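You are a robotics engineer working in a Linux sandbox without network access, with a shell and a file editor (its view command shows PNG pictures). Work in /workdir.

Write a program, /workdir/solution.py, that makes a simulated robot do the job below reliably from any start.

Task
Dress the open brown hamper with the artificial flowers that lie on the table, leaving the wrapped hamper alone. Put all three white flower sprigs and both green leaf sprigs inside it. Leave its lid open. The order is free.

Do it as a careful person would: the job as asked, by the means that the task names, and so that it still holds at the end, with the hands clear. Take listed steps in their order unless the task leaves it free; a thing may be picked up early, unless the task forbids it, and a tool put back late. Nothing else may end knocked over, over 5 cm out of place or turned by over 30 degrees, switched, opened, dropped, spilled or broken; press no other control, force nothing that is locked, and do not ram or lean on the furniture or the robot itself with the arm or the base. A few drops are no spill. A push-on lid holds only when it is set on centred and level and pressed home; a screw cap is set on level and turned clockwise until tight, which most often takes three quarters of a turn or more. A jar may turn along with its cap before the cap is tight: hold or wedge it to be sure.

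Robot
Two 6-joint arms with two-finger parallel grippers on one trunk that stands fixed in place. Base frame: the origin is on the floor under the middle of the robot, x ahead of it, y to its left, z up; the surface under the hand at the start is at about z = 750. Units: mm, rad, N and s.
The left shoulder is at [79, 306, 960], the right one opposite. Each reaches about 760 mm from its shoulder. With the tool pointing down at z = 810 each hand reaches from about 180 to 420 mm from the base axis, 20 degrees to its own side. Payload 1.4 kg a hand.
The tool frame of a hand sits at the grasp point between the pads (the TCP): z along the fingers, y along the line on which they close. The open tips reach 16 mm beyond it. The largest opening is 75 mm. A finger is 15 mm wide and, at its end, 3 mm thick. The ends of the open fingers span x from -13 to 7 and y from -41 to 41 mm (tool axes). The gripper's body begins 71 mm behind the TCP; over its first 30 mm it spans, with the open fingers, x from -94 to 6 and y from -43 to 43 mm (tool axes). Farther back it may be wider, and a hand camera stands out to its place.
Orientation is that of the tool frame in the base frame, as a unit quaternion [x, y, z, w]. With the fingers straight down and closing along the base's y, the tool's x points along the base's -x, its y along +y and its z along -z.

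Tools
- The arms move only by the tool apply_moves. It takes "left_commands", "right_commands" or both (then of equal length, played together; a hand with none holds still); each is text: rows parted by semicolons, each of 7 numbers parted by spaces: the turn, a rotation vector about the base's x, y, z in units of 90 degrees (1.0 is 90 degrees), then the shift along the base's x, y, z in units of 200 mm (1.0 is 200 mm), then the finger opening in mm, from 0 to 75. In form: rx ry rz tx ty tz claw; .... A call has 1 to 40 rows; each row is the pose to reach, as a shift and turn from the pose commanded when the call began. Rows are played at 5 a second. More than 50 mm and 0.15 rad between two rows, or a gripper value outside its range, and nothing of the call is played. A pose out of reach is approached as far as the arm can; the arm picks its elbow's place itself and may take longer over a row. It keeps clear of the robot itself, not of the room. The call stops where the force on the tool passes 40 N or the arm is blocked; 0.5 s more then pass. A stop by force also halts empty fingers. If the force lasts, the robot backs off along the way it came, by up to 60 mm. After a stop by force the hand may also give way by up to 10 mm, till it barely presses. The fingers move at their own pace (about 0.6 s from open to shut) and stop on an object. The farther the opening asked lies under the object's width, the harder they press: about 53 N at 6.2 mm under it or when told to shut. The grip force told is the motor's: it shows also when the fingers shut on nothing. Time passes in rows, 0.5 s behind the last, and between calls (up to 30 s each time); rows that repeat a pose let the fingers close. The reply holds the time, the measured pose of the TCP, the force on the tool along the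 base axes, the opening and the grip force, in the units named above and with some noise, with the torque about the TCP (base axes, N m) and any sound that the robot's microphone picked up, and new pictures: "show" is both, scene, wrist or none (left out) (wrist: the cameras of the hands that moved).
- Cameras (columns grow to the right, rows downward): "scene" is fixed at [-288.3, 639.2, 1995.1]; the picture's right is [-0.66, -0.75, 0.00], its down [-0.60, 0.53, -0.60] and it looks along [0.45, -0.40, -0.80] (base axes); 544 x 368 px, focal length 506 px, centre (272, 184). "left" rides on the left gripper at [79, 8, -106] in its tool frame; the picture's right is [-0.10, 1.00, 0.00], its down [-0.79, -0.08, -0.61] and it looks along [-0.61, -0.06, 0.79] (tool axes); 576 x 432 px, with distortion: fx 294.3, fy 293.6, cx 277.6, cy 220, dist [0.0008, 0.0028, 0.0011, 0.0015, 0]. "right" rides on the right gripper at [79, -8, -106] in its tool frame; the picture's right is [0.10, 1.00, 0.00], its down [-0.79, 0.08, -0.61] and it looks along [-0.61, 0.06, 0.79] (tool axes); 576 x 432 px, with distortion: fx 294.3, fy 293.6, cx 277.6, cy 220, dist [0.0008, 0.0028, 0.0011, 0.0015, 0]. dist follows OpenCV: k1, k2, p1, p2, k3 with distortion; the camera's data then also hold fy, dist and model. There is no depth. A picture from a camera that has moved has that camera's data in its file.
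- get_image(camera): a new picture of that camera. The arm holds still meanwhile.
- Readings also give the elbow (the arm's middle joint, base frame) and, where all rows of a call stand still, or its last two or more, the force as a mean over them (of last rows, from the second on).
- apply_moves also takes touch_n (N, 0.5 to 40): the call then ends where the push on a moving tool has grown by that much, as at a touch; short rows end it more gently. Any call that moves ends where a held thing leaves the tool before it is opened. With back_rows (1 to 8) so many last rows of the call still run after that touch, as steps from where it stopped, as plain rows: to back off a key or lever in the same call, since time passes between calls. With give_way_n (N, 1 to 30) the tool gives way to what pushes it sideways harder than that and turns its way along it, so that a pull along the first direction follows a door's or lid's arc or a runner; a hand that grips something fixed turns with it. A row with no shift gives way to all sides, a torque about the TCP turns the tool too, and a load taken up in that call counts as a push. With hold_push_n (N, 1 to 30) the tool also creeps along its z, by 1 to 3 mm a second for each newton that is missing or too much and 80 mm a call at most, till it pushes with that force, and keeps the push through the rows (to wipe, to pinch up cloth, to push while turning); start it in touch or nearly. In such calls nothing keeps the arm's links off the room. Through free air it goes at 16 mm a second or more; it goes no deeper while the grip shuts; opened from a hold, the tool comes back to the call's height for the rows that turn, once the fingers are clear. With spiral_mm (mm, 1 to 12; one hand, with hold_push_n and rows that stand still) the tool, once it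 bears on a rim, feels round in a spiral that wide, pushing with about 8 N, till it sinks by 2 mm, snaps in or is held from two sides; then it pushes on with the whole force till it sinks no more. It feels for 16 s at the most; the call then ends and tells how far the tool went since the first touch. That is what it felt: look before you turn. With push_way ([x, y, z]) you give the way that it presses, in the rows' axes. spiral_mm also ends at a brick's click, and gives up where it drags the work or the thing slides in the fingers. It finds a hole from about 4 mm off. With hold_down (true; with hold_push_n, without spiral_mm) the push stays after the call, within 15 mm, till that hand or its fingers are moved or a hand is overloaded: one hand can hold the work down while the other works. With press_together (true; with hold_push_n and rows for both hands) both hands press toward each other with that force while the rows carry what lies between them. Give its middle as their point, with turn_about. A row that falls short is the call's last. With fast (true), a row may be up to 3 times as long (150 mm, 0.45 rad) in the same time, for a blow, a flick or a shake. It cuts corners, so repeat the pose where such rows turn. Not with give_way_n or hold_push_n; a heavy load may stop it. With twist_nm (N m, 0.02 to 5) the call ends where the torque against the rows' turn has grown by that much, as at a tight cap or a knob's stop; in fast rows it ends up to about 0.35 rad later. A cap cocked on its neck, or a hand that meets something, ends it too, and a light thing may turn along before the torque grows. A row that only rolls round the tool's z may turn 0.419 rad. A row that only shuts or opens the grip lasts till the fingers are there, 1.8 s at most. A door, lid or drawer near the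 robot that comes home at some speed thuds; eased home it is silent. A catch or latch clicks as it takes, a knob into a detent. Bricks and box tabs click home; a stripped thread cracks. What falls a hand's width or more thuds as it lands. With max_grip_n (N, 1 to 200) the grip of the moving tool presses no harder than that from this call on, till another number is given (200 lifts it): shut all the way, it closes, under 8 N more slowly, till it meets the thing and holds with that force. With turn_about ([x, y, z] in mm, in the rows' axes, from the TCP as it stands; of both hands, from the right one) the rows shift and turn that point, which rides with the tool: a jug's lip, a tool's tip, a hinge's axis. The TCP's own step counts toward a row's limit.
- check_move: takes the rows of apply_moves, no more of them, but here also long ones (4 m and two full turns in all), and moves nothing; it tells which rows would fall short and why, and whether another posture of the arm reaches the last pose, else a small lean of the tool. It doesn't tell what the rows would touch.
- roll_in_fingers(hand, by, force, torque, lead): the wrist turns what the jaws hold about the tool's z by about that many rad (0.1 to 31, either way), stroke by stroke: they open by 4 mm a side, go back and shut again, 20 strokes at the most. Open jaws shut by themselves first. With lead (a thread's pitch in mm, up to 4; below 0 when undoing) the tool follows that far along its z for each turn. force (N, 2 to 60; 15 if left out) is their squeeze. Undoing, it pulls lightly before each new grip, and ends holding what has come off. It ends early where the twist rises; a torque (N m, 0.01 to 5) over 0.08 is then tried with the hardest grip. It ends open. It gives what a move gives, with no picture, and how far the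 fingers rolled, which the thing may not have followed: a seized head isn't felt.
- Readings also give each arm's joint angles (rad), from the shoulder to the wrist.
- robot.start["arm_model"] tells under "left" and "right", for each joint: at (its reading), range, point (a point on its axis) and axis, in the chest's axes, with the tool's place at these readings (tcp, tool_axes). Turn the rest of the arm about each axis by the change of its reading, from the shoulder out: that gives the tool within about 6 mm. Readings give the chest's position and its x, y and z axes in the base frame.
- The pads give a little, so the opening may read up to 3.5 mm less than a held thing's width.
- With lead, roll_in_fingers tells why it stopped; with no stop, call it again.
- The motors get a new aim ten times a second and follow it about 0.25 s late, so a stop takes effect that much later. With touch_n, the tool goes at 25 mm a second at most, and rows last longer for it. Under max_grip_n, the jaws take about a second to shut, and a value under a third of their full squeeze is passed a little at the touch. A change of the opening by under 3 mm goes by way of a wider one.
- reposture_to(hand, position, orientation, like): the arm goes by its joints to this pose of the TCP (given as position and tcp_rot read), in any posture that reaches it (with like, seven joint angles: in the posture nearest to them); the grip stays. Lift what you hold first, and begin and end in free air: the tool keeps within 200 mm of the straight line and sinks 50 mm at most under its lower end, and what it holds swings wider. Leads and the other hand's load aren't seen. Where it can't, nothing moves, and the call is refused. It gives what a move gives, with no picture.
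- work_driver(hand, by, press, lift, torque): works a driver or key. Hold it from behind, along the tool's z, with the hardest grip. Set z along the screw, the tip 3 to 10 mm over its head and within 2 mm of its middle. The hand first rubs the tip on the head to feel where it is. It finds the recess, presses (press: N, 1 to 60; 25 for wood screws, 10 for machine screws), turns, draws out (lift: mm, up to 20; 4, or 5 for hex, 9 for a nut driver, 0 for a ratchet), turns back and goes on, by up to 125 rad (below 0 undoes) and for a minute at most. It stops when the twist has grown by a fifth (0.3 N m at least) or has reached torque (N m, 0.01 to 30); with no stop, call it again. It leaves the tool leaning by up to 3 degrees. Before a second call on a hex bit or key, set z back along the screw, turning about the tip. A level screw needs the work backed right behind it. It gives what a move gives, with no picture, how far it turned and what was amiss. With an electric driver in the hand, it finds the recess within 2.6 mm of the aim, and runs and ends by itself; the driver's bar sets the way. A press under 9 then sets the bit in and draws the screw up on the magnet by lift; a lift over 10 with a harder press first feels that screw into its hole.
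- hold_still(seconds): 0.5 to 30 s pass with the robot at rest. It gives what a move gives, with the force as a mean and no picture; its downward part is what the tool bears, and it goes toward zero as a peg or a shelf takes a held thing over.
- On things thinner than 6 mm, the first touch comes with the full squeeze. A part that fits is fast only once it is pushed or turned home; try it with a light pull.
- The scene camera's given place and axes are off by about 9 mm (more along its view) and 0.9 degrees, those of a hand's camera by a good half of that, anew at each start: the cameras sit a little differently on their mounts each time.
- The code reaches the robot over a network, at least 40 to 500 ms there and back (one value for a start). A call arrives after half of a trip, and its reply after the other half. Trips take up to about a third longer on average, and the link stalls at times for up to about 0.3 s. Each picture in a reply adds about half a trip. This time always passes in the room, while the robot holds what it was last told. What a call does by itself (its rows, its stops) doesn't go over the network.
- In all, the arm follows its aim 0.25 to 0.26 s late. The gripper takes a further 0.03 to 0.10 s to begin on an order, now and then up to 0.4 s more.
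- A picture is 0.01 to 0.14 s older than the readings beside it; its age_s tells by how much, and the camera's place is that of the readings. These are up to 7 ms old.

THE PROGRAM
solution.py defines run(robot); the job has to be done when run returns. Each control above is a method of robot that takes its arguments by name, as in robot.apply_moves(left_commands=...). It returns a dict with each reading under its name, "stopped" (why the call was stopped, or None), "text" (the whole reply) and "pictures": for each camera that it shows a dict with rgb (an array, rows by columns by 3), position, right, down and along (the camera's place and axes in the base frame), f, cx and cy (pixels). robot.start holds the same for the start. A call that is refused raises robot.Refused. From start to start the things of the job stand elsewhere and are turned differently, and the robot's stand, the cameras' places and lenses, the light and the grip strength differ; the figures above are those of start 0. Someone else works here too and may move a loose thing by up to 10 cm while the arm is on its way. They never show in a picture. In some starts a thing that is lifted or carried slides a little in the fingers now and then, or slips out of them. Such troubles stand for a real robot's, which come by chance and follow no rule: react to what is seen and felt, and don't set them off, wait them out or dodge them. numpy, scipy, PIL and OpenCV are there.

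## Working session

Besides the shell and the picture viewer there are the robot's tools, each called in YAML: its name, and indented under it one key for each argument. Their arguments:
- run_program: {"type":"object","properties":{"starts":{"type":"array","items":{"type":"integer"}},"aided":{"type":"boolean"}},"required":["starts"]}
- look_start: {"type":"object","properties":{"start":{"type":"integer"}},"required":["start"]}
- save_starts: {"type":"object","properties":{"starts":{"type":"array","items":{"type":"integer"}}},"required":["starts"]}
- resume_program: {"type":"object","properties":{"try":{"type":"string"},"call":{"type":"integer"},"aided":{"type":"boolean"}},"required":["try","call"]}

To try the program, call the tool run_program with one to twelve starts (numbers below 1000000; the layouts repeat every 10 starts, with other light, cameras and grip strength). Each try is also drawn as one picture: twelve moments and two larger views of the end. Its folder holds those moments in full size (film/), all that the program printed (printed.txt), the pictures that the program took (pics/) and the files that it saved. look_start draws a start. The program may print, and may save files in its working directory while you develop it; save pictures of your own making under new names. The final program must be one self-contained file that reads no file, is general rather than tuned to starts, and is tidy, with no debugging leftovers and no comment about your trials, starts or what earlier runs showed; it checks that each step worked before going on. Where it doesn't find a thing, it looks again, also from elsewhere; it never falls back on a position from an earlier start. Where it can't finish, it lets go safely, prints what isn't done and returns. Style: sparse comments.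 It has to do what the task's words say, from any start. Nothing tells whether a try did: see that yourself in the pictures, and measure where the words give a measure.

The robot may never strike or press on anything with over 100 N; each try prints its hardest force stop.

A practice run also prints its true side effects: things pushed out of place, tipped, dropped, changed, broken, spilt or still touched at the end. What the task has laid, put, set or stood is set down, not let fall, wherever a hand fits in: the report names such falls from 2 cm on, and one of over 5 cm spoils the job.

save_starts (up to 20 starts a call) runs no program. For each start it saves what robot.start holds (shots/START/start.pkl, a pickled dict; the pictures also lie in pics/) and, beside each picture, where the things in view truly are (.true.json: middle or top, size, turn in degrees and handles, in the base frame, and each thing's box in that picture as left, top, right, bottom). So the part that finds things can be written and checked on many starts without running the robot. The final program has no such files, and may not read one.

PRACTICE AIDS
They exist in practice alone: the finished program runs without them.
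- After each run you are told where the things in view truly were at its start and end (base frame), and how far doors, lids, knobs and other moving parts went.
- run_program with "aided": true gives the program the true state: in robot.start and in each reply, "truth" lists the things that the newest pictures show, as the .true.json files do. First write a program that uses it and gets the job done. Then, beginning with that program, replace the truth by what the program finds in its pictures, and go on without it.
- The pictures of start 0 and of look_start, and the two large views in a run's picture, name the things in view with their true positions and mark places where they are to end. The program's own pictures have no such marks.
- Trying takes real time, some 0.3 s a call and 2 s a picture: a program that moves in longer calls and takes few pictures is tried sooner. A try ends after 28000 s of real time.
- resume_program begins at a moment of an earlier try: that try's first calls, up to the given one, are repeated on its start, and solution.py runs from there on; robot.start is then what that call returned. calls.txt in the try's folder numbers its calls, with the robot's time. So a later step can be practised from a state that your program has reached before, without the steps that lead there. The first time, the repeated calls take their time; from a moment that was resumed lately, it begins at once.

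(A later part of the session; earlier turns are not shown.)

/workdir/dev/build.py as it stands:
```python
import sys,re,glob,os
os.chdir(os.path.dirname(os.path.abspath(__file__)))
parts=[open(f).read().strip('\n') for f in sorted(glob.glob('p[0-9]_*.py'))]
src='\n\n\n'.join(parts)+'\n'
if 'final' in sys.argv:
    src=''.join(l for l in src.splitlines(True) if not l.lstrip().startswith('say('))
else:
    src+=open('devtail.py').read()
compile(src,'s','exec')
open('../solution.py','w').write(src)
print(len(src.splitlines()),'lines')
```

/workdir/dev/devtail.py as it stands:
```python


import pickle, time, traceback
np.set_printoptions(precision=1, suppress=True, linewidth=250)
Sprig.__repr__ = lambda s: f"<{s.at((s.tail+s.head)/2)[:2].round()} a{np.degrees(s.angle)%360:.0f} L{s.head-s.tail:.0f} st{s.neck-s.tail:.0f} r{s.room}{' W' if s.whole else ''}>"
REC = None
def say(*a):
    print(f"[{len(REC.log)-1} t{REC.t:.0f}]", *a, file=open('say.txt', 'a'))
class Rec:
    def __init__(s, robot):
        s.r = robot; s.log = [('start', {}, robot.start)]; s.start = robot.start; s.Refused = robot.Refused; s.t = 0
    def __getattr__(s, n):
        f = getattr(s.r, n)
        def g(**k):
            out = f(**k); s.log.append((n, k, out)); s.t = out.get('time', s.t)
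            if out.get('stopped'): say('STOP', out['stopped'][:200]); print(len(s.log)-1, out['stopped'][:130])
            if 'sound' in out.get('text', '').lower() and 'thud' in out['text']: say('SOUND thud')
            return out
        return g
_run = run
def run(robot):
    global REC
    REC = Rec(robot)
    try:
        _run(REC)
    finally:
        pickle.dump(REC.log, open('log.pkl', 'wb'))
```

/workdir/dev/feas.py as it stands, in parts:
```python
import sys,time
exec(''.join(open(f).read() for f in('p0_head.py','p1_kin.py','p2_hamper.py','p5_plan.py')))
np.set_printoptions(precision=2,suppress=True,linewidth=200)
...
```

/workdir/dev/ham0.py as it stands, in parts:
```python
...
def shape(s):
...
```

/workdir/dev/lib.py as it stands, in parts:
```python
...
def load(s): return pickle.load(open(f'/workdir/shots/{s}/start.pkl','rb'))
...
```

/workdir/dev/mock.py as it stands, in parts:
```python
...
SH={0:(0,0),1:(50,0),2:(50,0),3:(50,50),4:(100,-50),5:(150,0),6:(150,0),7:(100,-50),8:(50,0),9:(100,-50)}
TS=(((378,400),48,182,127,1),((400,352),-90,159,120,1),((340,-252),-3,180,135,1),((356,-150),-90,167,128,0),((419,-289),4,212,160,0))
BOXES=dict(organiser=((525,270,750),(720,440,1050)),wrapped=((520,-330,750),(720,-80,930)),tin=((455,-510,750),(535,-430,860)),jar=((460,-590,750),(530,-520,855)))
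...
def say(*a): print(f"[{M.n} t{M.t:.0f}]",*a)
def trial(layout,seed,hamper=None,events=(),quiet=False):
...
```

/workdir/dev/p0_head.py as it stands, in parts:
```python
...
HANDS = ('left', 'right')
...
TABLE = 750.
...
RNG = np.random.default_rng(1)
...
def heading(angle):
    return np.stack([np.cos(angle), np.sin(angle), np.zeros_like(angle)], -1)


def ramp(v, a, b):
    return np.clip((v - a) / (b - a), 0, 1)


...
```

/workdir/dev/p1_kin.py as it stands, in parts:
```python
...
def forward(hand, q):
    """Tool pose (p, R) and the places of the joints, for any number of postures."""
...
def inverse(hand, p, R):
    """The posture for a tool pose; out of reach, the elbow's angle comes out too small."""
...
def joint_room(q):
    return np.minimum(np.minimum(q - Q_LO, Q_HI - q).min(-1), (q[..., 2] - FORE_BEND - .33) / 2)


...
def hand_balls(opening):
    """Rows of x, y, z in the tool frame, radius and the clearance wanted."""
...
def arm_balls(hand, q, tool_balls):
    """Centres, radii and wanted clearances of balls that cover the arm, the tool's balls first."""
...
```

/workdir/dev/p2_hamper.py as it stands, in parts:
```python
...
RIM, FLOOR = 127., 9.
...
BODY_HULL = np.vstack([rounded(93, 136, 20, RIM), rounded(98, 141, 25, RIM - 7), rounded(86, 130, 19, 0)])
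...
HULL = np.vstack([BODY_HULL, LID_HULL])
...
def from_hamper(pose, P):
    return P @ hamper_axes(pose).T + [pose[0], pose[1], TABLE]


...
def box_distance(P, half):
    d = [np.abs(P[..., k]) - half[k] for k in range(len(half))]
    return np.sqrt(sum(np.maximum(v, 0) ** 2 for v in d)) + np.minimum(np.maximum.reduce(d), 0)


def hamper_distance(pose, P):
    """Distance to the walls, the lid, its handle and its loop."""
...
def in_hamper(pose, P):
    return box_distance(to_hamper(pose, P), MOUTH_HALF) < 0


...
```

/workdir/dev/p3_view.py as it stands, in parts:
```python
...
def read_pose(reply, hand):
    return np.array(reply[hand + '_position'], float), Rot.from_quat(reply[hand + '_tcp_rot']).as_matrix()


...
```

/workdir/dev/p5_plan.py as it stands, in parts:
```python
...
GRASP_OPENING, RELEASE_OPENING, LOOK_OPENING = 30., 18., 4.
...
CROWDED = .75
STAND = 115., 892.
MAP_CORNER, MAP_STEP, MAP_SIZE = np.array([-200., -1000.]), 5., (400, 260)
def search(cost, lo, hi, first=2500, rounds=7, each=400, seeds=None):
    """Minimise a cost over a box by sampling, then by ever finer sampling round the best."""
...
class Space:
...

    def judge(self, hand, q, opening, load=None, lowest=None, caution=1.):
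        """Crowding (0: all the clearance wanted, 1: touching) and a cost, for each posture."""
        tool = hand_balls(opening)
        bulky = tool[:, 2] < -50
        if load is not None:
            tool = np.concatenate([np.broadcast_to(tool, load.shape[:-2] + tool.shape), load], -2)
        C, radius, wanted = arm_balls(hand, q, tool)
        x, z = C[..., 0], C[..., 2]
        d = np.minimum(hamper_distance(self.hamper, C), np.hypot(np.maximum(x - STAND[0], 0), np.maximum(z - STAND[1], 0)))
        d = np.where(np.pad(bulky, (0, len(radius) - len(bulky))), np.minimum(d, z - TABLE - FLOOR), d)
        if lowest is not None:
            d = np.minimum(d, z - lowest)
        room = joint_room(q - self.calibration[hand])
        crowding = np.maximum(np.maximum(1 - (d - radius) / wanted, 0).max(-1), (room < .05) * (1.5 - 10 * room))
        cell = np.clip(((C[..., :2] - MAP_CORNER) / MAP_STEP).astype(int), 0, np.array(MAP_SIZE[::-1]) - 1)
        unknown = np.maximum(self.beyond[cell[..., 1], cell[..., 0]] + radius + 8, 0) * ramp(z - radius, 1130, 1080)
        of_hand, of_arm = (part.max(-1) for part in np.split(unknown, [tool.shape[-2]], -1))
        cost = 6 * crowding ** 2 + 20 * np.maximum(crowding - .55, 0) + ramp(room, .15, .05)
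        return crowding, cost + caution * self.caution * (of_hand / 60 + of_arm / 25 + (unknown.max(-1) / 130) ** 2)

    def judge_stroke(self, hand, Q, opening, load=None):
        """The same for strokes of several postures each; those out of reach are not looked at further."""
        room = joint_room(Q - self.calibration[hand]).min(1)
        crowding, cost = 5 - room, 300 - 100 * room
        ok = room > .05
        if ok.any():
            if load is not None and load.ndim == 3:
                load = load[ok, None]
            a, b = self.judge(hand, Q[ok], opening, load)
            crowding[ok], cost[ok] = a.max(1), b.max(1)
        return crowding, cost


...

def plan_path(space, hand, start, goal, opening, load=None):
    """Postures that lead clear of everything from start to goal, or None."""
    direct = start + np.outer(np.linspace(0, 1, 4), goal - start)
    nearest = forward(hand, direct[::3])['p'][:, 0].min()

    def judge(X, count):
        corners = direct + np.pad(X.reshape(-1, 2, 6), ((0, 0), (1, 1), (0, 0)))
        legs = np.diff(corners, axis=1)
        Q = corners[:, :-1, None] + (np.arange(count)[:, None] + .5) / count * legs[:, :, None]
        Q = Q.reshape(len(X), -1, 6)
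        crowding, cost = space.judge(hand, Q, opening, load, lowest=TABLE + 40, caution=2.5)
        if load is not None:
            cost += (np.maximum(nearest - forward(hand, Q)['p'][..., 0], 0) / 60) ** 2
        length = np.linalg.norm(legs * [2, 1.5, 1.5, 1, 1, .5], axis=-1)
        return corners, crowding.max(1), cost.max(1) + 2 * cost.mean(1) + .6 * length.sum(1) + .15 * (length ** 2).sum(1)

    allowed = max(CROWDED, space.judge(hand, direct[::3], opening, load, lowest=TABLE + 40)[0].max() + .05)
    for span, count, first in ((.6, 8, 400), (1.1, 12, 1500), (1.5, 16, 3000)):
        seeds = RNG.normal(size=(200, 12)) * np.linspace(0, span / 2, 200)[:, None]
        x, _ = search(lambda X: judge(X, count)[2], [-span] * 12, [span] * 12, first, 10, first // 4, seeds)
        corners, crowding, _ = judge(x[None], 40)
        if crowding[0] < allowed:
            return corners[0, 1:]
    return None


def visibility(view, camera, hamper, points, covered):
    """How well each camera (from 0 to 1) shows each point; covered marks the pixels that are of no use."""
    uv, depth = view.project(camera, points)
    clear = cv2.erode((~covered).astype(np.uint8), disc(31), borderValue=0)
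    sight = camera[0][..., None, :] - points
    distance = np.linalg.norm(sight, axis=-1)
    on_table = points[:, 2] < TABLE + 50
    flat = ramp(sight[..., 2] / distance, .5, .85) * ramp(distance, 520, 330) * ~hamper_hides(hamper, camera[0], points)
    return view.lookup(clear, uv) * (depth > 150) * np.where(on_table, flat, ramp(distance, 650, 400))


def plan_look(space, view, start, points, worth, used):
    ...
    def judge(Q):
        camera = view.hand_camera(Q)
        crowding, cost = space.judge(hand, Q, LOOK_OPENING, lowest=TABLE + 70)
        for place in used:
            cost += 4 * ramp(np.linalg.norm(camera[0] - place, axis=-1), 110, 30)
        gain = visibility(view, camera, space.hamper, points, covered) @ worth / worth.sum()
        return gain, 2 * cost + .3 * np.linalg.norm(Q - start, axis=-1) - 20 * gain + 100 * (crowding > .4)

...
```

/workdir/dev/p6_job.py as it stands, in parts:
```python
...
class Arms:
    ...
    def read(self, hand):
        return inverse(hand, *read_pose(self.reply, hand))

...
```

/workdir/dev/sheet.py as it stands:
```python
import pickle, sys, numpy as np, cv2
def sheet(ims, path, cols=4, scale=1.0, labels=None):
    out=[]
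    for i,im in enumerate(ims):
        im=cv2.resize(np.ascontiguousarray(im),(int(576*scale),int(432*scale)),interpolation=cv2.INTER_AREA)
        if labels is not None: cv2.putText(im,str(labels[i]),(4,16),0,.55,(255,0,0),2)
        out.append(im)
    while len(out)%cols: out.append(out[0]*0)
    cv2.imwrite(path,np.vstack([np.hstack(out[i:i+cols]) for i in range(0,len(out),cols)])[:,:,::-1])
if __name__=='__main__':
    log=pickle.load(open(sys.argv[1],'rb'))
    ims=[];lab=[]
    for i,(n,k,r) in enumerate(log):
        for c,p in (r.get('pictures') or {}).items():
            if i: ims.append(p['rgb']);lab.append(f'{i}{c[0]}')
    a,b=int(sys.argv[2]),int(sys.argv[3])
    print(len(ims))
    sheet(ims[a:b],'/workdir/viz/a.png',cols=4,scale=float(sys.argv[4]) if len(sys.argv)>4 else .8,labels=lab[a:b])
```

```bash
cd /workdir/dev; export OMP_NUM_THREADS=1 OPENBLAS_NUM_THREADS=1; cp -r /workdir/dev /workdir/dev_bak1 2>/dev/null; python3 - <<'EOF'
import re
s=open('p5_plan.py').read()
old=s[s.index("    def judge(self, hand, q"):s.index("    def judge_stroke")]
new='''    def judge(self, hand, q, opening, load=None, lowest=None):
        """For each posture: crowding (0: all the clearance wanted, 1: touching), its cost, and the risk
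        of reaching into space that isn't known to be free."""
        tool = hand_balls(opening)
        bulky = tool[:, 2] < -50
        if load is not None:
            tool = np.concatenate([np.broadcast_to(tool, load.shape[:-2] + tool.shape), load], -2)
        C, radius, wanted = arm_balls(hand, q, tool)
        x, z = C[..., 0], C[..., 2]
        d = np.hypot(np.maximum(x - STAND[0], 0), np.maximum(z - STAND[1], 0))
        d = np.minimum(d, hamper_distance(self.hamper, C))
        d = np.where(np.pad(bulky, (0, len(radius) - len(bulky))), np.minimum(d, z - TABLE - FLOOR), d)
        if lowest is not None:
            d = np.minimum(d, z - lowest)
        room = joint_room(q - self.calibration[hand])
        crowding = np.maximum(np.maximum(1 - (d - radius) / wanted, 0).max(-1), (room < .05) * (1.5 - 10 * room))
        cost = 6 * crowding ** 2 + 20 * np.maximum(crowding - .55, 0) + ramp(room, .15, .05)
        cell = np.clip(((C[..., :2] - MAP_CORNER) / MAP_STEP).astype(int), 0, np.array(MAP_SIZE[::-1]) - 1)
        beyond = np.maximum(self.beyond[cell[..., 1], cell[..., 0]] + radius + 8, 0) * ramp(z - radius, 1130, 1080)
        of_hand, of_arm = (part.max(-1) for part in np.split(beyond, [tool.shape[-2]], -1))
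        return crowding, cost, self.caution * (of_hand / 60 + of_arm / 25 + (beyond.max(-1) / 130) ** 2)

'''
s=s.replace(old,new)
s=s.replace('''            a, b = self.judge(hand, Q[ok], opening, load)
            crowding[ok], cost[ok] = a.max(1), b.max(1)''','''            a, b, risk = self.judge(hand, Q[ok], opening, load)
            crowding[ok], cost[ok] = a.max(1), (b + risk).max(1)''')
old=s[s.index("def plan_path"):s.index("def visibility")]
new='''def plan_path(space, hand, start, goal, opening, load=None):
    """Postures that lead clear of everything from start to goal, or None."""
    direct = start + np.outer(np.linspace(0, 1, 4), goal - start)
    nearest = forward(hand, direct[::3])['p'][:, 0].min()

    def judge(X, count):
        corners = direct + np.pad(X.reshape(-1, 2, 6), ((0, 0), (1, 1), (0, 0)))
        legs = np.diff(corners, axis=1)
        Q = corners[:, :-1, None] + (np.arange(count)[:, None] + .5) / count * legs[:, :, None]
        Q = Q.reshape(len(X), -1, 6)
        crowding, cost, risk = space.judge(hand, Q, opening, load, lowest=TABLE + 40)
        if load is not None:
            cost += (np.maximum(nearest - forward(hand, Q)['p'][..., 0], 0) / 60) ** 2
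        length = np.linalg.norm(legs * [2, 1.5, 1.5, 1, 1, .5], axis=-1)
        cost = cost.max(1) + 5 * risk.max(1) + 2 * (cost + 4 * risk).mean(1) + (.6 * length + .15 * length ** 2).sum(1)
        return corners, crowding.max(1), risk.max(1), cost

    crowding_at_ends, _, risk_at_ends = space.judge(hand, direct[::3], opening, load, lowest=TABLE + 40)
    x, path = np.zeros(12), None
    for span, count, first in ((.6, 8, 400), (1.1, 12, 1200), (1.5, 16, 2400)):
        seeds = np.vstack([x, RNG.normal(size=(200, 12)) * np.linspace(0, span / 2, 200)[:, None]])
        x, _ = search(lambda X: judge(X, count)[3], [-span] * 12, [span] * 12, first, 14, first // 5, seeds)
        corners, crowding, risk, _ = (value[0] for value in judge(x[None], 40))
        say('path', span, '%.2f %.2f' % (crowding, risk), crowding_at_ends * 100, risk_at_ends * 100)
        if crowding < max(CROWDED, crowding_at_ends.max() + .05):
            path = corners[1:]
            if risk < risk_at_ends.max() + .25 and crowding < max(.4, crowding_at_ends.max() + .05):
                break
    return path


'''
s=s.replace(old,new)
s=s.replace('''        crowding, cost = space.judge(hand, Q, LOOK_OPENING, lowest=TABLE + 70)
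''','''        crowding, cost, risk = space.judge(hand, Q, LOOK_OPENING, lowest=TABLE + 70)
''').replace("return gain, 2 * cost + .3 *","return gain, 2 * (cost + risk) + .3 *")
open('p5_plan.py','w').write(s)
EOF
python3 mock.py 1 2>&1 | grep -E "path|RESULT" | cut -c1-250
```

```text
[0 t0] path 0.6 -0.00 4.76 [-0. -0.] [502.4   0. ]
[1 t5] path 0.6 -0.00 2.52 [-0. -0.] [252.3   0. ]
[3 t16] path 0.6 -0.00 0.08 [-0. -0.] [0. 0.]
[5 t25] path 0.6 -0.00 0.00 [-0. -0.] [0. 0.]
[11 t44] path 0.6 0.00 0.04 [-0.  0.] [0. 0.]
[13 t54] path 0.6 0.00 0.00 [0. 0.] [0. 0.]
[18 t66] path 0.6 -0.00 0.52 [ 0. -0.] [ 0.1 55. ]
[20 t78] path 0.6 -0.00 0.00 [-0. -0.] [0. 0.]
[21 t83] path 0.6 -0.00 0.00 [-0.   2.6] [0. 0.]
[22 t89] path 0.6 0.44 2.24 [ 9.  29.4] [  0.  224.1]
[22 t89] path 1.1 0.30 2.24 [ 9.  29.4] [  0.  224.1]
[27 t104] path 0.6 0.45 2.24 [34.5 -0. ] [224.1   0. ]
[27 t104] path 1.1 0.41 2.24 [34.5 -0. ] [224.1   0. ]
[27 t104] path 1.5 0.34 2.24 [34.5 -0. ] [224.1   0. ]
[32 t120] path 0.6 0.01 0.00 [-0.   2.5] [0. 0.]
[33 t124] path 0.6 0.93 3.17 [102.1  61.6] [  0.  318.5]
[39 t141] path 0.6 0.48 3.12 [43.1 -0. ] [311.8   0. ]
[39 t141] path 1.1 0.53 3.12 [43.1 -0. ] [311.8   0. ]
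[39 t141] path 1.5 0.40 3.32 [43.1 -0. ] [311.8   0. ]
[45 t163] path 0.6 -0.00 0.00 [-0. -0.] [0. 0.]
[46 t169] path 0.6 -0.00 0.46 [-0. -0.] [30.   0.1]
[48 t178] path 0.6 -0.00 0.10 [-0. -0.] [ 8.5 10.2]
[53 t193] path 0.6 -0.00 0.13 [-0. -0.] [10.2  0. ]
[59 t215] path 0.6 -0.00 0.08 [ 0. -0.] [0. 0.]
[61 t225] path 0.6 -0.00 0.08 [-0. -0.] [8.  7.4]
[63 t233] path 0.6 -0.00 1.08 [-0. -0.] [  1.7 117.3]
[69 t249] path 0.6 0.00 1.24 [-0.  0.] [143.3   0.1]
[75 t269] path 0.6 -0.00 0.56 [ 0. -0.] [ 0.1 55. ]
RESULT 1 1 None 5 t280 calls 77 pics 46 cpu 38 {'joint': 9, 'hamper': (7, 35), 'organiser': (26, 40), 'wrapped': (53, 68), 'tin': (41, 69), 'jar': (128, 68), 'arms': (218, 75)} falls [4, 3, 2, 6, 6] []
```

```bash
cd /workdir/dev; export OMP_NUM_THREADS=1 OPENBLAS_NUM_THREADS=1; python3 build.py
cat > batch.py <<'EOF'
import sys
from mock import *
import mock
rng=np.random.default_rng(int(sys.argv[1]))
for k in range(int(sys.argv[2])):
    lay=int(rng.integers(10))
    for _ in range(1000):
        sh=SH[lay]; h=(int(rng.uniform(290,370)+sh[0]),int(rng.uniform(20,140)+sh[1]),int(rng.uniform(-180,180)))
        pose=np.array([h[0],h[1],np.radians(h[2])])
        P=np.vstack([np.r_[c,TABLE+3]+np.r_[sh,0]+np.linspace(-L/2,L/2,9)[:,None]*heading(np.radians(y-90)) for c,y,L,_,_ in TS])
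        H=from_hamper(pose,HULL)
        ok=hamper_distance(pose,P).min()>20 and not in_hamper(pose,P).any() and from_hamper(pose,BODY_HULL)[:,0].min()>175+sh[0]
        ok&=all(box_distance(H-(np.array(lo)+hi)/2-np.r_[sh,0],(np.array(hi)-lo)/2).min()>5 for lo,hi in BOXES.values())
        st=pickle.load(open(f'/workdir/shots/{lay}/start.pkl','rb')) if ok else None
        if ok:
            for hand in HANDS:
                C,r,_=arm_balls(hand,inverse(hand,*read_pose(st,hand)),hand_balls(75)); ok&=(hamper_distance(pose,C)-r).min()>20
        if ok: break
    trial(lay,int(rng.integers(1000)),hamper=h,quiet=True)
EOF
nohup python3 batch.py 1 40 > /tmp/batch1.txt 2>&1 &
```

```text
1295 lines
```

run_program:
  starts: [23,21,25,27]

```text
start 23: the program ran to its end; ended at 321 s after 83 calls; force stops 0; side effects: none; picture: runs/006_start23/film.png
truly, at the start (base frame, mm): white flower sprig middle [428.0, 450.0, 757.0], turned 48.0 degrees; brown hamper middle [453.0, 121.0, 812.0], turned 93.0 degrees; white flower sprig middle [450.0, 402.0, 755.0], turned -90.0 degrees; white flower sprig middle [390.0, -202.0, 757.0], turned -3.0 degrees; leaf sprig middle [406.0, -100.0, 755.0], turned -90.0 degrees; leaf sprig middle [469.0, -239.0, 756.0], turned 4.0 degrees; tea tin lid middle [545.0, -420.0, 857.0], turned -90.0 degrees; tea tin middle [545.0, -420.0, 806.0], turned -90.0 degrees; lid middle [545.0, -505.0, 849.0], turned -90.0 degrees; tape dispenser middle [645.0, 375.0, 895.0], turned -90.0 degrees; large brocade gift tub middle [654.0, -258.0, 900.0], turned 7.0 degrees; orange marmalade jar middle [545.0, -505.0, 801.0], turned -90.0 degrees; lemon tart box middle [653.0, -204.0, 887.0], turned 5.0 degrees; brown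 hamper lid middle [460.0, -13.0, 971.0], turned to 110.0 degrees (shut 0.0, open 110.0); prayer mat case middle [655.0, -111.0, 954.0], turned 21.0 degrees; honey jar middle [545.0, -590.0, 798.0], turned -90.0 degrees
truly, at the end (base frame, mm): white flower sprig middle [453.0, 125.0, 764.0], turned 82.0 degrees; brown hamper middle [453.0, 121.0, 812.0], turned 93.0 degrees; white flower sprig middle [488.0, 100.0, 772.0], turned -72.0 degrees; white flower sprig middle [438.0, 144.0, 769.0], turned 60.0 degrees; leaf sprig middle [436.0, 152.0, 762.0], turned -141.0 degrees; leaf sprig middle [455.0, 120.0, 772.0], turned 131.0 degrees; tea tin lid middle [545.0, -420.0, 857.0], turned -90.0 degrees; lid middle [545.0, -505.0, 849.0], turned -90.0 degrees; lid middle [545.0, -590.0, 842.0], turned -90.0 degrees; tea tin middle [545.0, -420.0, 806.0], turned -90.0 degrees; orange marmalade jar middle [545.0, -505.0, 801.0], turned -90.0 degrees; honey jar middle [545.0, -590.0, 798.0], turned -90.0 degrees
truly, parts that move: brown hamper lid turns from 0 (shut) to 110 (open) degrees: 110 at the start, 110 to 110 on the way, 110 at the end; packed hamper lid turns from 0 (shut) to 110 (open) degrees: 109.5 at the start, 109.5 to 109.5 on the way, 109.5 at the end; spray bottle trigger turns from 0 (shut) to 20 (open) degrees: -0 at the start, -0 to -0 on the way, -0 at the end
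5 of 5 sprigs are in the hamper

start 21: the program ran to its end; ended at 292 s after 77 calls; force stops 0; side effects: none; picture: runs/006_start21/film.png
truly, at the start (base frame, mm): white flower sprig middle [428.0, 400.0, 757.0], turned 48.0 degrees; brown hamper middle [398.0, 138.0, 812.0], turned -153.0 degrees; white flower sprig middle [450.0, 352.0, 755.0], turned -90.0 degrees; white flower sprig middle [390.0, -252.0, 757.0], turned -3.0 degrees; leaf sprig middle [406.0, -150.0, 755.0], turned -90.0 degrees; leaf sprig middle [469.0, -289.0, 756.0], turned 4.0 degrees; tea tin lid middle [545.0, -470.0, 857.0], turned -90.0 degrees; tea tin middle [545.0, -470.0, 806.0], turned -90.0 degrees; large brocade gift tub middle [654.0, -308.0, 900.0], turned 7.0 degrees; lemon tart box middle [653.0, -254.0, 887.0], turned 5.0 degrees; sponge middle [570.0, 560.0, 766.0]; prayer mat case middle [655.0, -161.0, 954.0], turned 21.0 degrees; lid middle [545.0, -555.0, 849.0], turned -90.0 degrees; orange marmalade jar middle [545.0, -555.0, 801.0], turned -90.0 degrees; small brocade gift tub middle [734.0, -316.0, 908.0], turned 8.0 degrees; shrink film middle [726.0, -211.0, 903.0]
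truly, at the end (base frame, mm): white flower sprig middle [414.0, 123.0, 764.0], turned 52.0 degrees; brown hamper middle [398.0, 138.0, 812.0], turned -153.0 degrees; white flower sprig middle [392.0, 107.0, 762.0], turned -139.0 degrees; white flower sprig middle [423.0, 159.0, 764.0], turned -159.0 degrees; leaf sprig middle [434.0, 193.0, 762.0], turned 17.0 degrees; tea tin lid middle [545.0, -470.0, 857.0], turned -90.0 degrees; lid middle [545.0, -555.0, 849.0], turned -90.0 degrees; tea tin middle [545.0, -470.0, 806.0], turned -90.0 degrees; orange marmalade jar middle [545.0, -555.0, 801.0], turned -90.0 degrees; brown hamper lid middle [518.0, 198.0, 971.0], turned to 110.0 degrees (shut 0.0, open 110.0); lid middle [545.0, -640.0, 842.0], turned -90.0 degrees
truly, parts that move: packed hamper lid turns from 0 (shut) to 110 (open) degrees: 109.5 at the start, 109.5 to 109.5 on the way, 109.5 at the end; brown hamper lid turns from 0 (shut) to 110 (open) degrees: 110 at the start, 110 to 110 on the way, 110 at the end
5 of 5 sprigs are in the hamper

start 25: the program ran to its end; ended at 250 s after 73 calls; force stops 0; side effects: none; picture: runs/006_start25/film.png
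truly, at the start (base frame, mm): white flower sprig middle [528.0, 400.0, 757.0], turned 48.0 degrees; brown hamper middle [467.0, 49.0, 812.0], turned -145.0 degrees; white flower sprig middle [550.0, 352.0, 755.0], turned -90.0 degrees; white flower sprig middle [490.0, -252.0, 757.0], turned -3.0 degrees; leaf sprig middle [506.0, -150.0, 755.0], turned -90.0 degrees; leaf sprig middle [569.0, -289.0, 756.0], turned 4.0 degrees; tea tin lid middle [645.0, -470.0, 857.0], turned -90.0 degrees; tea tin middle [645.0, -470.0, 806.0], turned -90.0 degrees; large brocade gift tub middle [754.0, -308.0, 900.0], turned 7.0 degrees; lid middle [645.0, -555.0, 849.0], turned -90.0 degrees; lemon tart box middle [753.0, -254.0, 887.0], turned 5.0 degrees; sponge middle [670.0, 560.0, 766.0]; orange marmalade jar middle [645.0, -555.0, 801.0], turned -90.0 degrees; prayer mat case middle [755.0, -161.0, 954.0], turned 21.0 degrees; honey jar middle [645.0, -640.0, 798.0], turned -90.0 degrees; small brocade gift tub middle [834.0, -316.0, 908.0], turned 8.0 degrees
truly, at the end (base frame, mm): white flower sprig middle [435.0, 41.0, 764.0], turned 36.0 degrees; brown hamper middle [467.0, 49.0, 812.0], turned -145.0 degrees; white flower sprig middle [476.0, 9.0, 775.0], turned -123.0 degrees; white flower sprig middle [465.0, 65.0, 764.0], turned 32.0 degrees; leaf sprig middle [501.0, 52.0, 762.0], turned 178.0 degrees; leaf sprig middle [505.0, 83.0, 763.0], turned -130.0 degrees
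truly, parts that move: brown hamper lid turns from 0 (shut) to 110 (open) degrees: 110 at the start, 110 to 110 on the way, 110 at the end; packed hamper lid turns from 0 (shut) to 110 (open) degrees: 109.5 at the start, 109.5 to 109.5 on the way, 109.5 at the end; spray bottle trigger turns from 0 (shut) to 20 (open) degrees: -0 at the start, -0 to -0 on the way, -0 at the end
5 of 5 sprigs are in the hamper

start 27: the program crashed; ended at 111 s after 61 calls; force stops 0; side effects: none; picture: runs/006_start27/film.png
truly, at the start (base frame, mm): white flower sprig middle [478.0, 350.0, 757.0], turned 48.0 degrees; brown hamper middle [445.0, 81.0, 812.0], turned -122.0 degrees; white flower sprig middle [500.0, 302.0, 755.0], turned -90.0 degrees; white flower sprig middle [440.0, -302.0, 757.0], turned -3.0 degrees; leaf sprig middle [456.0, -200.0, 755.0], turned -90.0 degrees; leaf sprig middle [519.0, -339.0, 756.0], turned 4.0 degrees; brown hamper lid middle [516.0, 194.0, 971.0], turned to 110.0 degrees (shut 0.0, open 110.0); sponge middle [620.0, 510.0, 766.0]; tea tin lid middle [595.0, -520.0, 857.0], turned -90.0 degrees; lemon tart box middle [703.0, -304.0, 887.0], turned 5.0 degrees; tea tin middle [595.0, -520.0, 806.0], turned -90.0 degrees; large brocade gift tub middle [704.0, -358.0, 900.0], turned 7.0 degrees; prayer mat case middle [705.0, -211.0, 954.0], turned 21.0 degrees; tape dispenser middle [695.0, 275.0, 895.0], turned -90.0 degrees; glue stick middle [700.0, 340.0, 1009.0], turned -90.0 degrees; orange marmalade jar middle [595.0, -605.0, 801.0], turned -90.0 degrees
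truly, at the end (base frame, mm): white flower sprig middle [478.0, 350.0, 757.0], turned 48.0 degrees; brown hamper middle [455.0, 116.0, 812.0], turned -136.0 degrees; white flower sprig middle [500.0, 302.0, 755.0], turned -90.0 degrees; white flower sprig middle [440.0, -302.0, 757.0], turned -3.0 degrees; leaf sprig middle [456.0, -200.0, 755.0], turned -90.0 degrees; leaf sprig middle [519.0, -339.0, 756.0], turned 4.0 degrees; tea tin lid middle [595.0, -520.0, 857.0], turned -90.0 degrees; lemon tart box middle [703.0, -304.0, 887.0], turned 5.0 degrees; tea tin middle [595.0, -520.0, 806.0], turned -90.0 degrees; large brocade gift tub middle [704.0, -358.0, 900.0], turned 7.0 degrees; prayer mat case middle [705.0, -211.0, 954.0], turned 21.0 degrees; orange marmalade jar middle [595.0, -605.0, 801.0], turned -90.0 degrees; shrink film middle [776.0, -261.0, 903.0]; florist foam block middle [781.0, -291.0, 839.0], turned -81.0 degrees; packed hamper middle [771.0, -310.0, 841.0], turned -81.0 degrees; packed hamper lid middle [768.0, -160.0, 976.0], turned to 109.5 degrees (shut 0.0, open 110.0)
truly, parts that move: brown hamper lid turns from 0 (shut) to 110 (open) degrees: 110 at the start, 110 to 110 on the way, 110 at the end; packed hamper lid turns from 0 (shut) to 110 (open) degrees: 109.5 at the start, 109.5 to 109.5 on the way, 109.5 at the end
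the left arm met something; looking again
the left arm met something; looking again
the left arm met something; looking again
the left arm met something; looking again
the left arm met something; looking again
the left arm met something; looking again
the left arm met something; looking again
the left arm met something; looking again
the left arm met something; looking again
the left arm met something; looking again
the left arm met something; looking again
the left arm met something; looking again
the left arm met something; looking again
the left arm met something; looking again
the left arm met something; looking again
Traceback (most recent call last):
  File "solution.py", line 1293, in run
    _run(REC)
    ~~~~^^^^^
  File "solution.py", line 1268, in run
    Job(robot).work()
    ~~~~~~~~~~~~~~~^^
  File "solution.py", line 1263, in work
    self.arms.park(hand)
    ~~~~~~~~~~~~~~^^^^^^
  File "solution.py", line 954, in park
    self.travel(hand, PARKED[hand], RELEASE_OPENING)
    ~~~~~~~~~~~^^^^^^^^^^^^^^^^^^^^^^^^^^^^^^^^^^^^^
  File "solution.py", line 944, in travel
    raise Trouble(f'the {hand} arm met something')
<run_path>.Trouble: the left arm met something
```

```bash
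cd /workdir/runs/006_start27; cut -c1-230 say.txt | head -40; head -14 calls.txt | cut -c1-200; cat /tmp/batch1.txt | cut -c1-330
```

```text
[0 t0] hamper [ 443.1   77.9 -121.4] share 0.88 [array([ 0. ,  0. ,  0. ,  0.6, -0.4, -0.3]), array([-0.1,  0.3,  0.1,  1.4,  1.3, -0.4])]
[0 t0] found [<[485. 339.] a318 L167 st106 r22>]
[0 t0] found [<[ 522. -310.] a275 L147 st138 r22>, <[ 441. -303.] a270 L175 st131 r22 W>, <[ 425. -205.] a180 L101 st59 r20>]
[0 t0] look right gain 0.81 cost -15.7
[0 t0] path 0.6 -0.00 4.74 [-0. -0.] [494.3  35.7]
[3 t12] look right gain 0.82 cost -16.2
[3 t12] path 0.6 -0.00 2.38 [-0. -0.] [284.2  53.6]
[6 t20] look right gain 0.82 cost -16.1
[6 t20] path 0.6 1.38 1.10 [146.5  -0. ] [ 0.  80.4]
[6 t20] path 1.1 1.31 0.83 [146.5  -0. ] [ 0.  80.4]
[11 t41] look right gain 0.81 cost -15.8
[11 t41] path 0.6 17.91 0.83 [1806.1   -0. ] [  0.  120.6]
[16 t52] look right gain 0.82 cost -16.0
[16 t52] path 0.6 18.67 1.32 [1882.3   -0. ] [  0. 181.]
[24 t65] look right gain 0.82 cost -16.0
[24 t65] path 0.6 16.05 2.11 [1619.7   -0. ] [  0.  271.4]
[30 t77] look right gain 0.80 cost -15.7
[30 t77] path 0.6 15.25 3.18 [1539.5   -0. ] [  0.  407.2]
[33 t80] look right gain 0.79 cost -15.5
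[33 t80] path 0.6 15.19 5.90 [1533.7   -0. ] [  0.  610.8]
[37 t85] look right gain 0.81 cost -15.9
[37 t85] path 0.6 15.15 6.80 [1529.3   -0. ] [  0.  916.1]
[41 t90] look right gain 0.80 cost -15.7
[41 t90] path 0.6 14.38 13.18 [1452.4   -0. ] [   0.  1374.2]
[43 t92] look right gain 0.79 cost -15.4
[43 t92] path 0.6 13.55 15.69 [1369.   -0.] [   0.  2061.3]
[46 t96] look right gain 0.78 cost -15.3
[46 t96] path 0.6 13.49 21.19 [1362.8   -0. ] [   0.  3091.9]
[49 t99] look right gain 0.81 cost -15.9
[49 t99] path 0.6 13.43 33.97 [1356.2   -0. ] [   0.  4637.9]
[52 t102] look right gain 0.81 cost -15.9
[52 t102] path 0.6 13.42 47.67 [1355.4   -0. ] [   0.  6956.9]
[55 t105] look right gain 0.78 cost -15.3
[55 t105] path 0.6 13.39 71.33 [1352.2   -0. ] [    0.  10435.3]
[58 t108] path 0.6 13.37 114.41 [1350.5   -0. ] [    0.  15652.9]
1 6.9 s apply_moves
2 8.0 s apply_moves
3 12.1 s apply_moves
4 15.2 s apply_moves
5 17.1 s apply_moves
6 20.5 s apply_moves
7 26.9 s apply_moves
8 31.6 s apply_moves
9 37.7 s apply_moves
10 40.0 s apply_moves
11 41.1 s apply_moves
12 42.8 s apply_moves
13 43.7 s apply_moves
14 49.0 s apply_moves
RESULT 4 511 (466, -12, 161) 5 t250 calls 72 pics 42 cpu 24 {'joint': 9, 'hamper': (10, 18), 'organiser': (41, 65), 'wrapped': (51, 34), 'tin': (39, 32), 'jar': (126, 35), 'arms': (223, 3)} falls [5, 8, 7, 4, 5] ['5 of 5 sprigs are in the hamper']
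RESULT 2 311 (383, 23, 91) 5 t258 calls 74 pics 42 cpu 31 {'joint': 8, 'hamper': (6, 33), 'organiser': (43, 66), 'wrapped': (-22, 35), 'tin': (38, 24), 'jar': (124, 24), 'arms': (279, 44)} falls [7, 8, 9, 2, 6] ['5 of 5 sprigs are in the hamper']
RESULT 8 538 (376, 36, -34) 5 t246 calls 73 pics 46 cpu 34 {'joint': 9, 'hamper': (11, 34), 'organiser': (24, 52), 'wrapped': (31, 38), 'tin': (42, 26), 'jar': (129, 26), 'arms': (284, 34)} falls [4, 8, 5, 8, 10] ['5 of 5 sprigs are in the hamper']
RESULT 9 203 (402, 86, 5) 4 t269 calls 79 pics 44 cpu 28 {'joint': 9, 'hamper': (-8, 59), 'organiser': (43, 40), 'wrapped': (53, 55), 'tin': (41, 70), 'jar': (128, 70), 'arms': (195, 6)} falls [4, 3, 3, 37, 7] ['5 of 5 sprigs are in the hamper']
RESULT 2 115 (400, 37, 115) 5 t255 calls 73 pics 42 cpu 24 {'joint': 9, 'hamper': (7, 20), 'organiser': (44, 66), 'wrapped': (60, 36), 'tin': (44, 38), 'jar': (123, 36), 'arms': (304, 44)} falls [4, 5, 5, 2, 7] ['5 of 5 sprigs are in the hamper']
RESULT 0 683 (352, 42, 108) 5 t271 calls 79 pics 44 cpu 34 {'joint': 9, 'hamper': (6, 29), 'organiser': (21, 3), 'wrapped': (39, 1), 'tin': (39, 57), 'jar': (127, 57), 'arms': (251, 37)} falls [5, 5, 6, 11, 4] ['5 of 5 sprigs are in the hamper']
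RESULT 3 191 (401, 95, 119) 5 t238 calls 68 pics 42 cpu 28 {'joint': 9, 'hamper': (8, 22), 'organiser': (40, 62), 'wrapped': (62, 34), 'tin': (44, 34), 'jar': (124, 32), 'arms': (264, 25)} falls [7, 6, 6, 2, 4] ['5 of 5 sprigs are in the hamper']
RESULT 3 62 (390, 113, 93) 5 t252 calls 72 pics 46 cpu 30 {'joint': 9, 'hamper': (9, 2), 'organiser': (44, 53), 'wrapped': (50, 22), 'tin': (38, 22), 'jar': (127, 20), 'arms': (233, 30)} falls [8, 6, 8, 7, 4] ['5 of 5 sprigs are in the hamper']
RESULT 3 26 (385, 89, 162) 5 t295 calls 81 pics 42 cpu 30 {'joint': 9, 'hamper': (5, 26), 'organiser': (43, 72), 'wrapped': (58, 60), 'tin': (42, 60), 'jar': (119, 60), 'arms': (149, 4)} falls [6, 11, 2, 6, 5] ['5 of 5 sprigs are in the hamper']
RESULT 8 154 (380, 37, 78) 5 t262 calls 75 pics 44 cpu 30 {'joint': 9, 'hamper': (9, 2), 'organiser': (40, 68), 'wrapped': (40, 22), 'tin': (42, 36), 'jar': (129, 36), 'arms': (281, 28)} falls [2, 9, 4, 2, 4] ['5 of 5 sprigs are in the hamper']
RESULT 9 276 (405, 34, -17) 5 t247 calls 71 pics 42 cpu 26 {'joint': 9, 'hamper': (14, 52), 'organiser': (39, 34), 'wrapped': (61, 61), 'tin': (44, 62), 'jar': (120, 62), 'arms': (322, 66)} falls [6, 5, 4, 7, 5] ['5 of 5 sprigs are in the hamper']
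RESULT 9 957 (466, 65, 61) 5 t270 calls 78 pics 48 cpu 28 {'joint': 9, 'hamper': (4, 28), 'organiser': (39, 55), 'wrapped': (59, 69), 'tin': (43, 69), 'jar': (129, 69), 'arms': (228, 26)} falls [36, 31, 4, 5, 39] ['5 of 5 sprigs are in the hamper']
RESULT 6 845 (515, 22, -137) 5 t275 calls 79 pics 50 cpu 28 {'joint': 9, 'hamper': (6, 6), 'organiser': (43, 71), 'wrapped': (53, 34), 'tin': (41, 34), 'jar': (118, 33), 'arms': (283, 51)} falls [7, 5, 7, 26, 6] ['5 of 5 sprigs are in the hamper']
RESULT 6 360 (499, 98, 38) 1 t257 calls 61 pics 43 cpu 46 {'joint': 9, 'hamper': (5, 10), 'organiser': (188, 43), 'wrapped': (109, 27), 'tin': (129, 27), 'jar': (186, 49), 'arms': (93, 8)} falls [19] ['no room for the hand at the sprig; looking again', 'the sprig is not where it was; looking again', 'no clear path for the left a
RESULT 4 34 (407, 19, -13) 5 t244 calls 71 pics 44 cpu 26 {'joint': 9, 'hamper': (8, 67), 'organiser': (40, 48), 'wrapped': (51, 63), 'tin': (43, 62), 'jar': (129, 62), 'arms': (319, 37)} falls [6, 8, 6, 8, 5] ['5 of 5 sprigs are in the hamper']
RESULT 9 884 (450, 10, -132) 5 t275 calls 76 pics 48 cpu 29 {'joint': 9, 'hamper': (11, 75), 'organiser': (39, 68), 'wrapped': (46, 50), 'tin': (41, 52), 'jar': (126, 53), 'arms': (349, 26)} falls [3, 5, 6, 5, 7] ['5 of 5 sprigs are in the hamper']
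RESULT 1 386 (349, 33, -12) 5 t295 calls 82 pics 48 cpu 32 {'joint': 9, 'hamper': (4, 18), 'organiser': (37, 75), 'wrapped': (51, 34), 'tin': (43, 35), 'jar': (129, 35), 'arms': (124, 47)} falls [4, 6, 3, 4, 5] ['5 of 5 sprigs are in the hamper']
RESULT 9 92 (440, 43, -168) 5 t254 calls 73 pics 42 cpu 26 {'joint': 9, 'hamper': (16, 29), 'organiser': (42, 50), 'wrapped': (58, 63), 'tin': (41, 65), 'jar': (128, 65), 'arms': (273, 17)} falls [3, 4, 3, 5, 6] ['5 of 5 sprigs are in the hamper']
RESULT 6 807 (502, 129, 61) 2 t219 calls 60 pics 55 cpu 43 {'joint': 9, 'hamper': (12, 3), 'organiser': (42, 30), 'wrapped': (113, 52), 'tin': (126, 51), 'jar': (191, 51), 'arms': (127, 3)} falls [6, 5] ['the sprig is not where it was; looking again', 'no hand has room to move the sprig; looking again', 'no hand has room to move
RESULT 5 692 (517, 97, 160) 5 t263 calls 78 pics 54 cpu 32 {'joint': 9, 'hamper': (10, 59), 'organiser': (41, 70), 'wrapped': (57, 55), 'tin': (44, 55), 'jar': (130, 55), 'arms': (281, 47)} falls [5, 14, 16, 28, 4] ['no hand has room to move the sprig; looking again', '5 of 5 sprigs are in the hamper']
RESULT 0 349 (350, 27, -120) 5 t330 calls 90 pics 47 cpu 34 {'joint': 5, 'hamper': (15, 88), 'organiser': (19, 3), 'wrapped': (32, 1), 'tin': (38, 68), 'jar': (114, 68), 'arms': (140, 53)} falls [2, 2, 5, 6, 3] ['no room for the hand at the sprig; looking again', '5 of 5 sprigs are in the hamper']
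```

View /workdir/runs/006_start27/film.png

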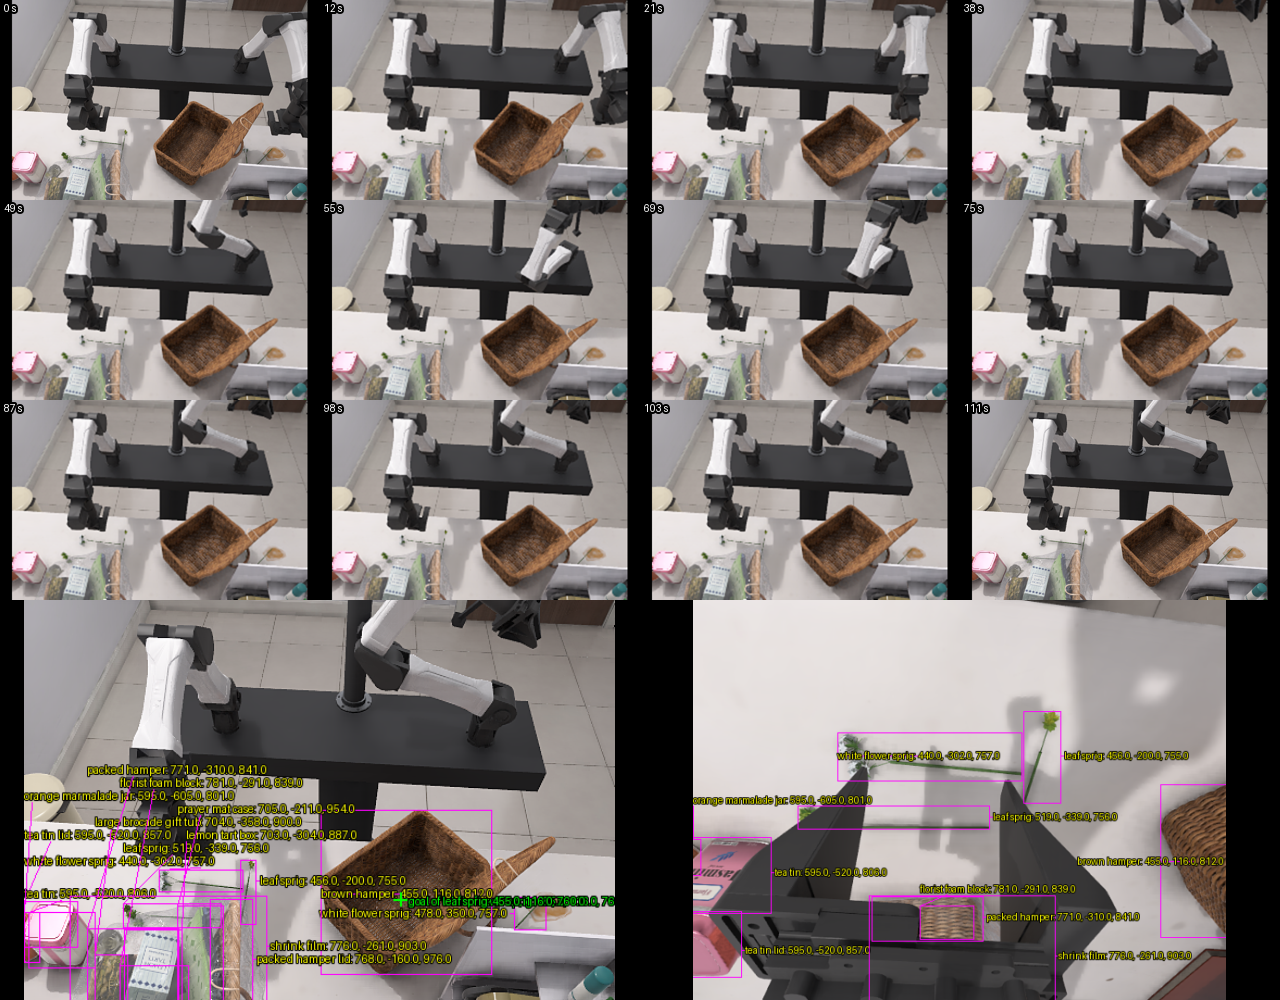

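```bash
cd /workdir/dev; export OMP_NUM_THREADS=1 OPENBLAS_NUM_THREADS=1; cat > dump.py <<'EOF'
from lib import *
log=pickle.load(open(sys.argv[1]+'/log.pkl','rb'))
a,b=int(sys.argv[2]),int(sys.argv[3])
for i,(n,k,r) in list(enumerate(log))[a:b]:
    for h in HANDS:
        t=k.get(h+'_commands')
        if t or i==0:
            rows=np.array([[float(v) for v in x.split()] for x in t.split(';')]) if t else np.zeros((1,7))
            print(i,h,len(rows),'last',rows[-1]*[90,90,90,200,200,200,1],'pos',np.array(r[h+'_position']),'q',np.degrees(r[h+'_joint angles']).round(),'ik',np.degrees(inverse(h,*read_pose(r,h))).round(),'F',np.array(r[h+'_ft_force']),r['stopped'])
            if len(sys.argv)>4: print('   ',[l for l in r['text'].splitlines() if not l.startswith(('left_','right_','chest','time'))])
EOF
python3 dump.py ../runs/006_start27 0 9 t | cut -c1-600
```

```text
0 left 1 last [0. 0. 0. 0. 0. 0. 0.] pos [377.1 408.6 886. ] q [-17.  26.   0.  94.  60.  90. -17.] ik [17. 26. 94. 60.  0. 17.] F [-0.5 -0.4 -0.3] None
    []
0 right 1 last [0. 0. 0. 0. 0. 0. 0.] pos [ 397.4 -299.6  883.4] q [ 0. 27.  0. 94. 60. 90. -0.] ik [ 0. 27. 93. 60. -0. -0.] F [-0.2  1.7 -0.1] None
    []
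1 left 27 last [   3.    -5.6   54.5 -201.7   54.8  104.8   18. ] pos [143.1 372.8 923.8] q [ -6.   3.   0. 132.  78. 116.  14.] ik [  6.   3. 132.  78.  26. -14.] F [-0.4  0.2 -0.1] None
    ["left hand out of reach, approached as far as the arm can: row 12 (row 12: the arm would meet the robot's body; short by 12.0 mm and 0.017 rad)", "left joints allow a turn about the tool's z of: [0.0, -1.745]"]
2 left 17 last [  4.1  19.8 -27.4   7.6 -39.7 -33.6  18. ] pos [142.7 372.5 923.7] q [ -6.   3.   0. 132.  78. 116.  14.] ik [  6.   3. 132.  78.  26. -14.] F [ 1.3  0.5 -0.4] None
    ["left hand out of reach, approached as far as the arm can: row 2 (row 2: the arm would meet the robot's body; short by 8.0 mm and 0.07 rad)", "left joints allow a turn about the tool's z of: [0.0, -1.745]"]
3 left 17 last [-20.4 -25.8 -10.8 188.9  33.  -29.6  18. ] pos [326.  403.9 896.3] q [-14.  18.   0. 105.  61.  99. -12.] ik [ 14.  18. 105.  61.   9.  12.] F [-4.2 -2.3 -1.3] None
    ["left joints allow a turn about the tool's z of: [1.92, -2.443]"]
4 left 23 last [   1.4   -9.5   53.  -178.    58.   100.3   18. ] pos [170.4 283.5 898.4] q [ -5.  -4.   0. 135.  68.  82.   4.] ik [  5.  -4. 135.  68.  -8.  -4.] F [ 4.1  0.  -0.7] None
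    ["left hand out of reach, approached as far as the arm can: row 10 (row 10: the arm would meet the robot's body; short by 20.0 mm and 0.035 rad)", "left joints allow a turn about the tool's z of: [0.0, -1.92]"]
5 left 14 last [-10.1   8.7 -26.6  -2.  -94.7 -53.2  18. ] pos [169.4 241.1 878.2] q [  8.   3.   0. 135.  63.  76.   5.] ik [ -8.   3. 135.  63. -14.  -5.] F [-0.7  0.1  2.1] None
    ["left hand out of reach, approached as far as the arm can: row 6 (row 6: the arm would meet the robot's body; short by 14.0 mm and 0.052 rad)", "left joints allow a turn about the tool's z of: [0.0, -0.349]"]
6 left 14 last [ 16.7  -8.8  -8.9 118.7 105.8   2.   18. ] pos [281.2 342.3 880. ] q [ -3.  18.   0. 113.  64.  98.  -8.] ik [  3.  18. 113.  64.   8.   8.] F [-4.  -1.1 -0.5] None
    ["left joints allow a turn about the tool's z of: [1.92, -2.269]"]
7 left 21 last [  16.9  -68.1   42.5 -137.2   65.1  317.4   18. ] pos [ 151.8  411.5 1196.4] q [-69. -40.   0.  85.  84.  71. -14.] ik [ 69. -40.  85.  84. -19.  14.] F [ 2.2 -0.4 -2.1] None
    ["left joints allow a turn about the tool's z of: [0.873, -0.175]"]
8 left 20 last [ -36.8   37.1    4.     5.2   23.7 -215.1   18. ] pos [156.1 434.5 985. ] q [-52. -15.   0. 116.  78.  91.  -4.] ik [ 52. -15. 116.  77.   1.   4.] F [-1.6  0.6  2.3] None
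    ["left joints allow a turn about the tool's z of: [2.094, -2.269]"]
```

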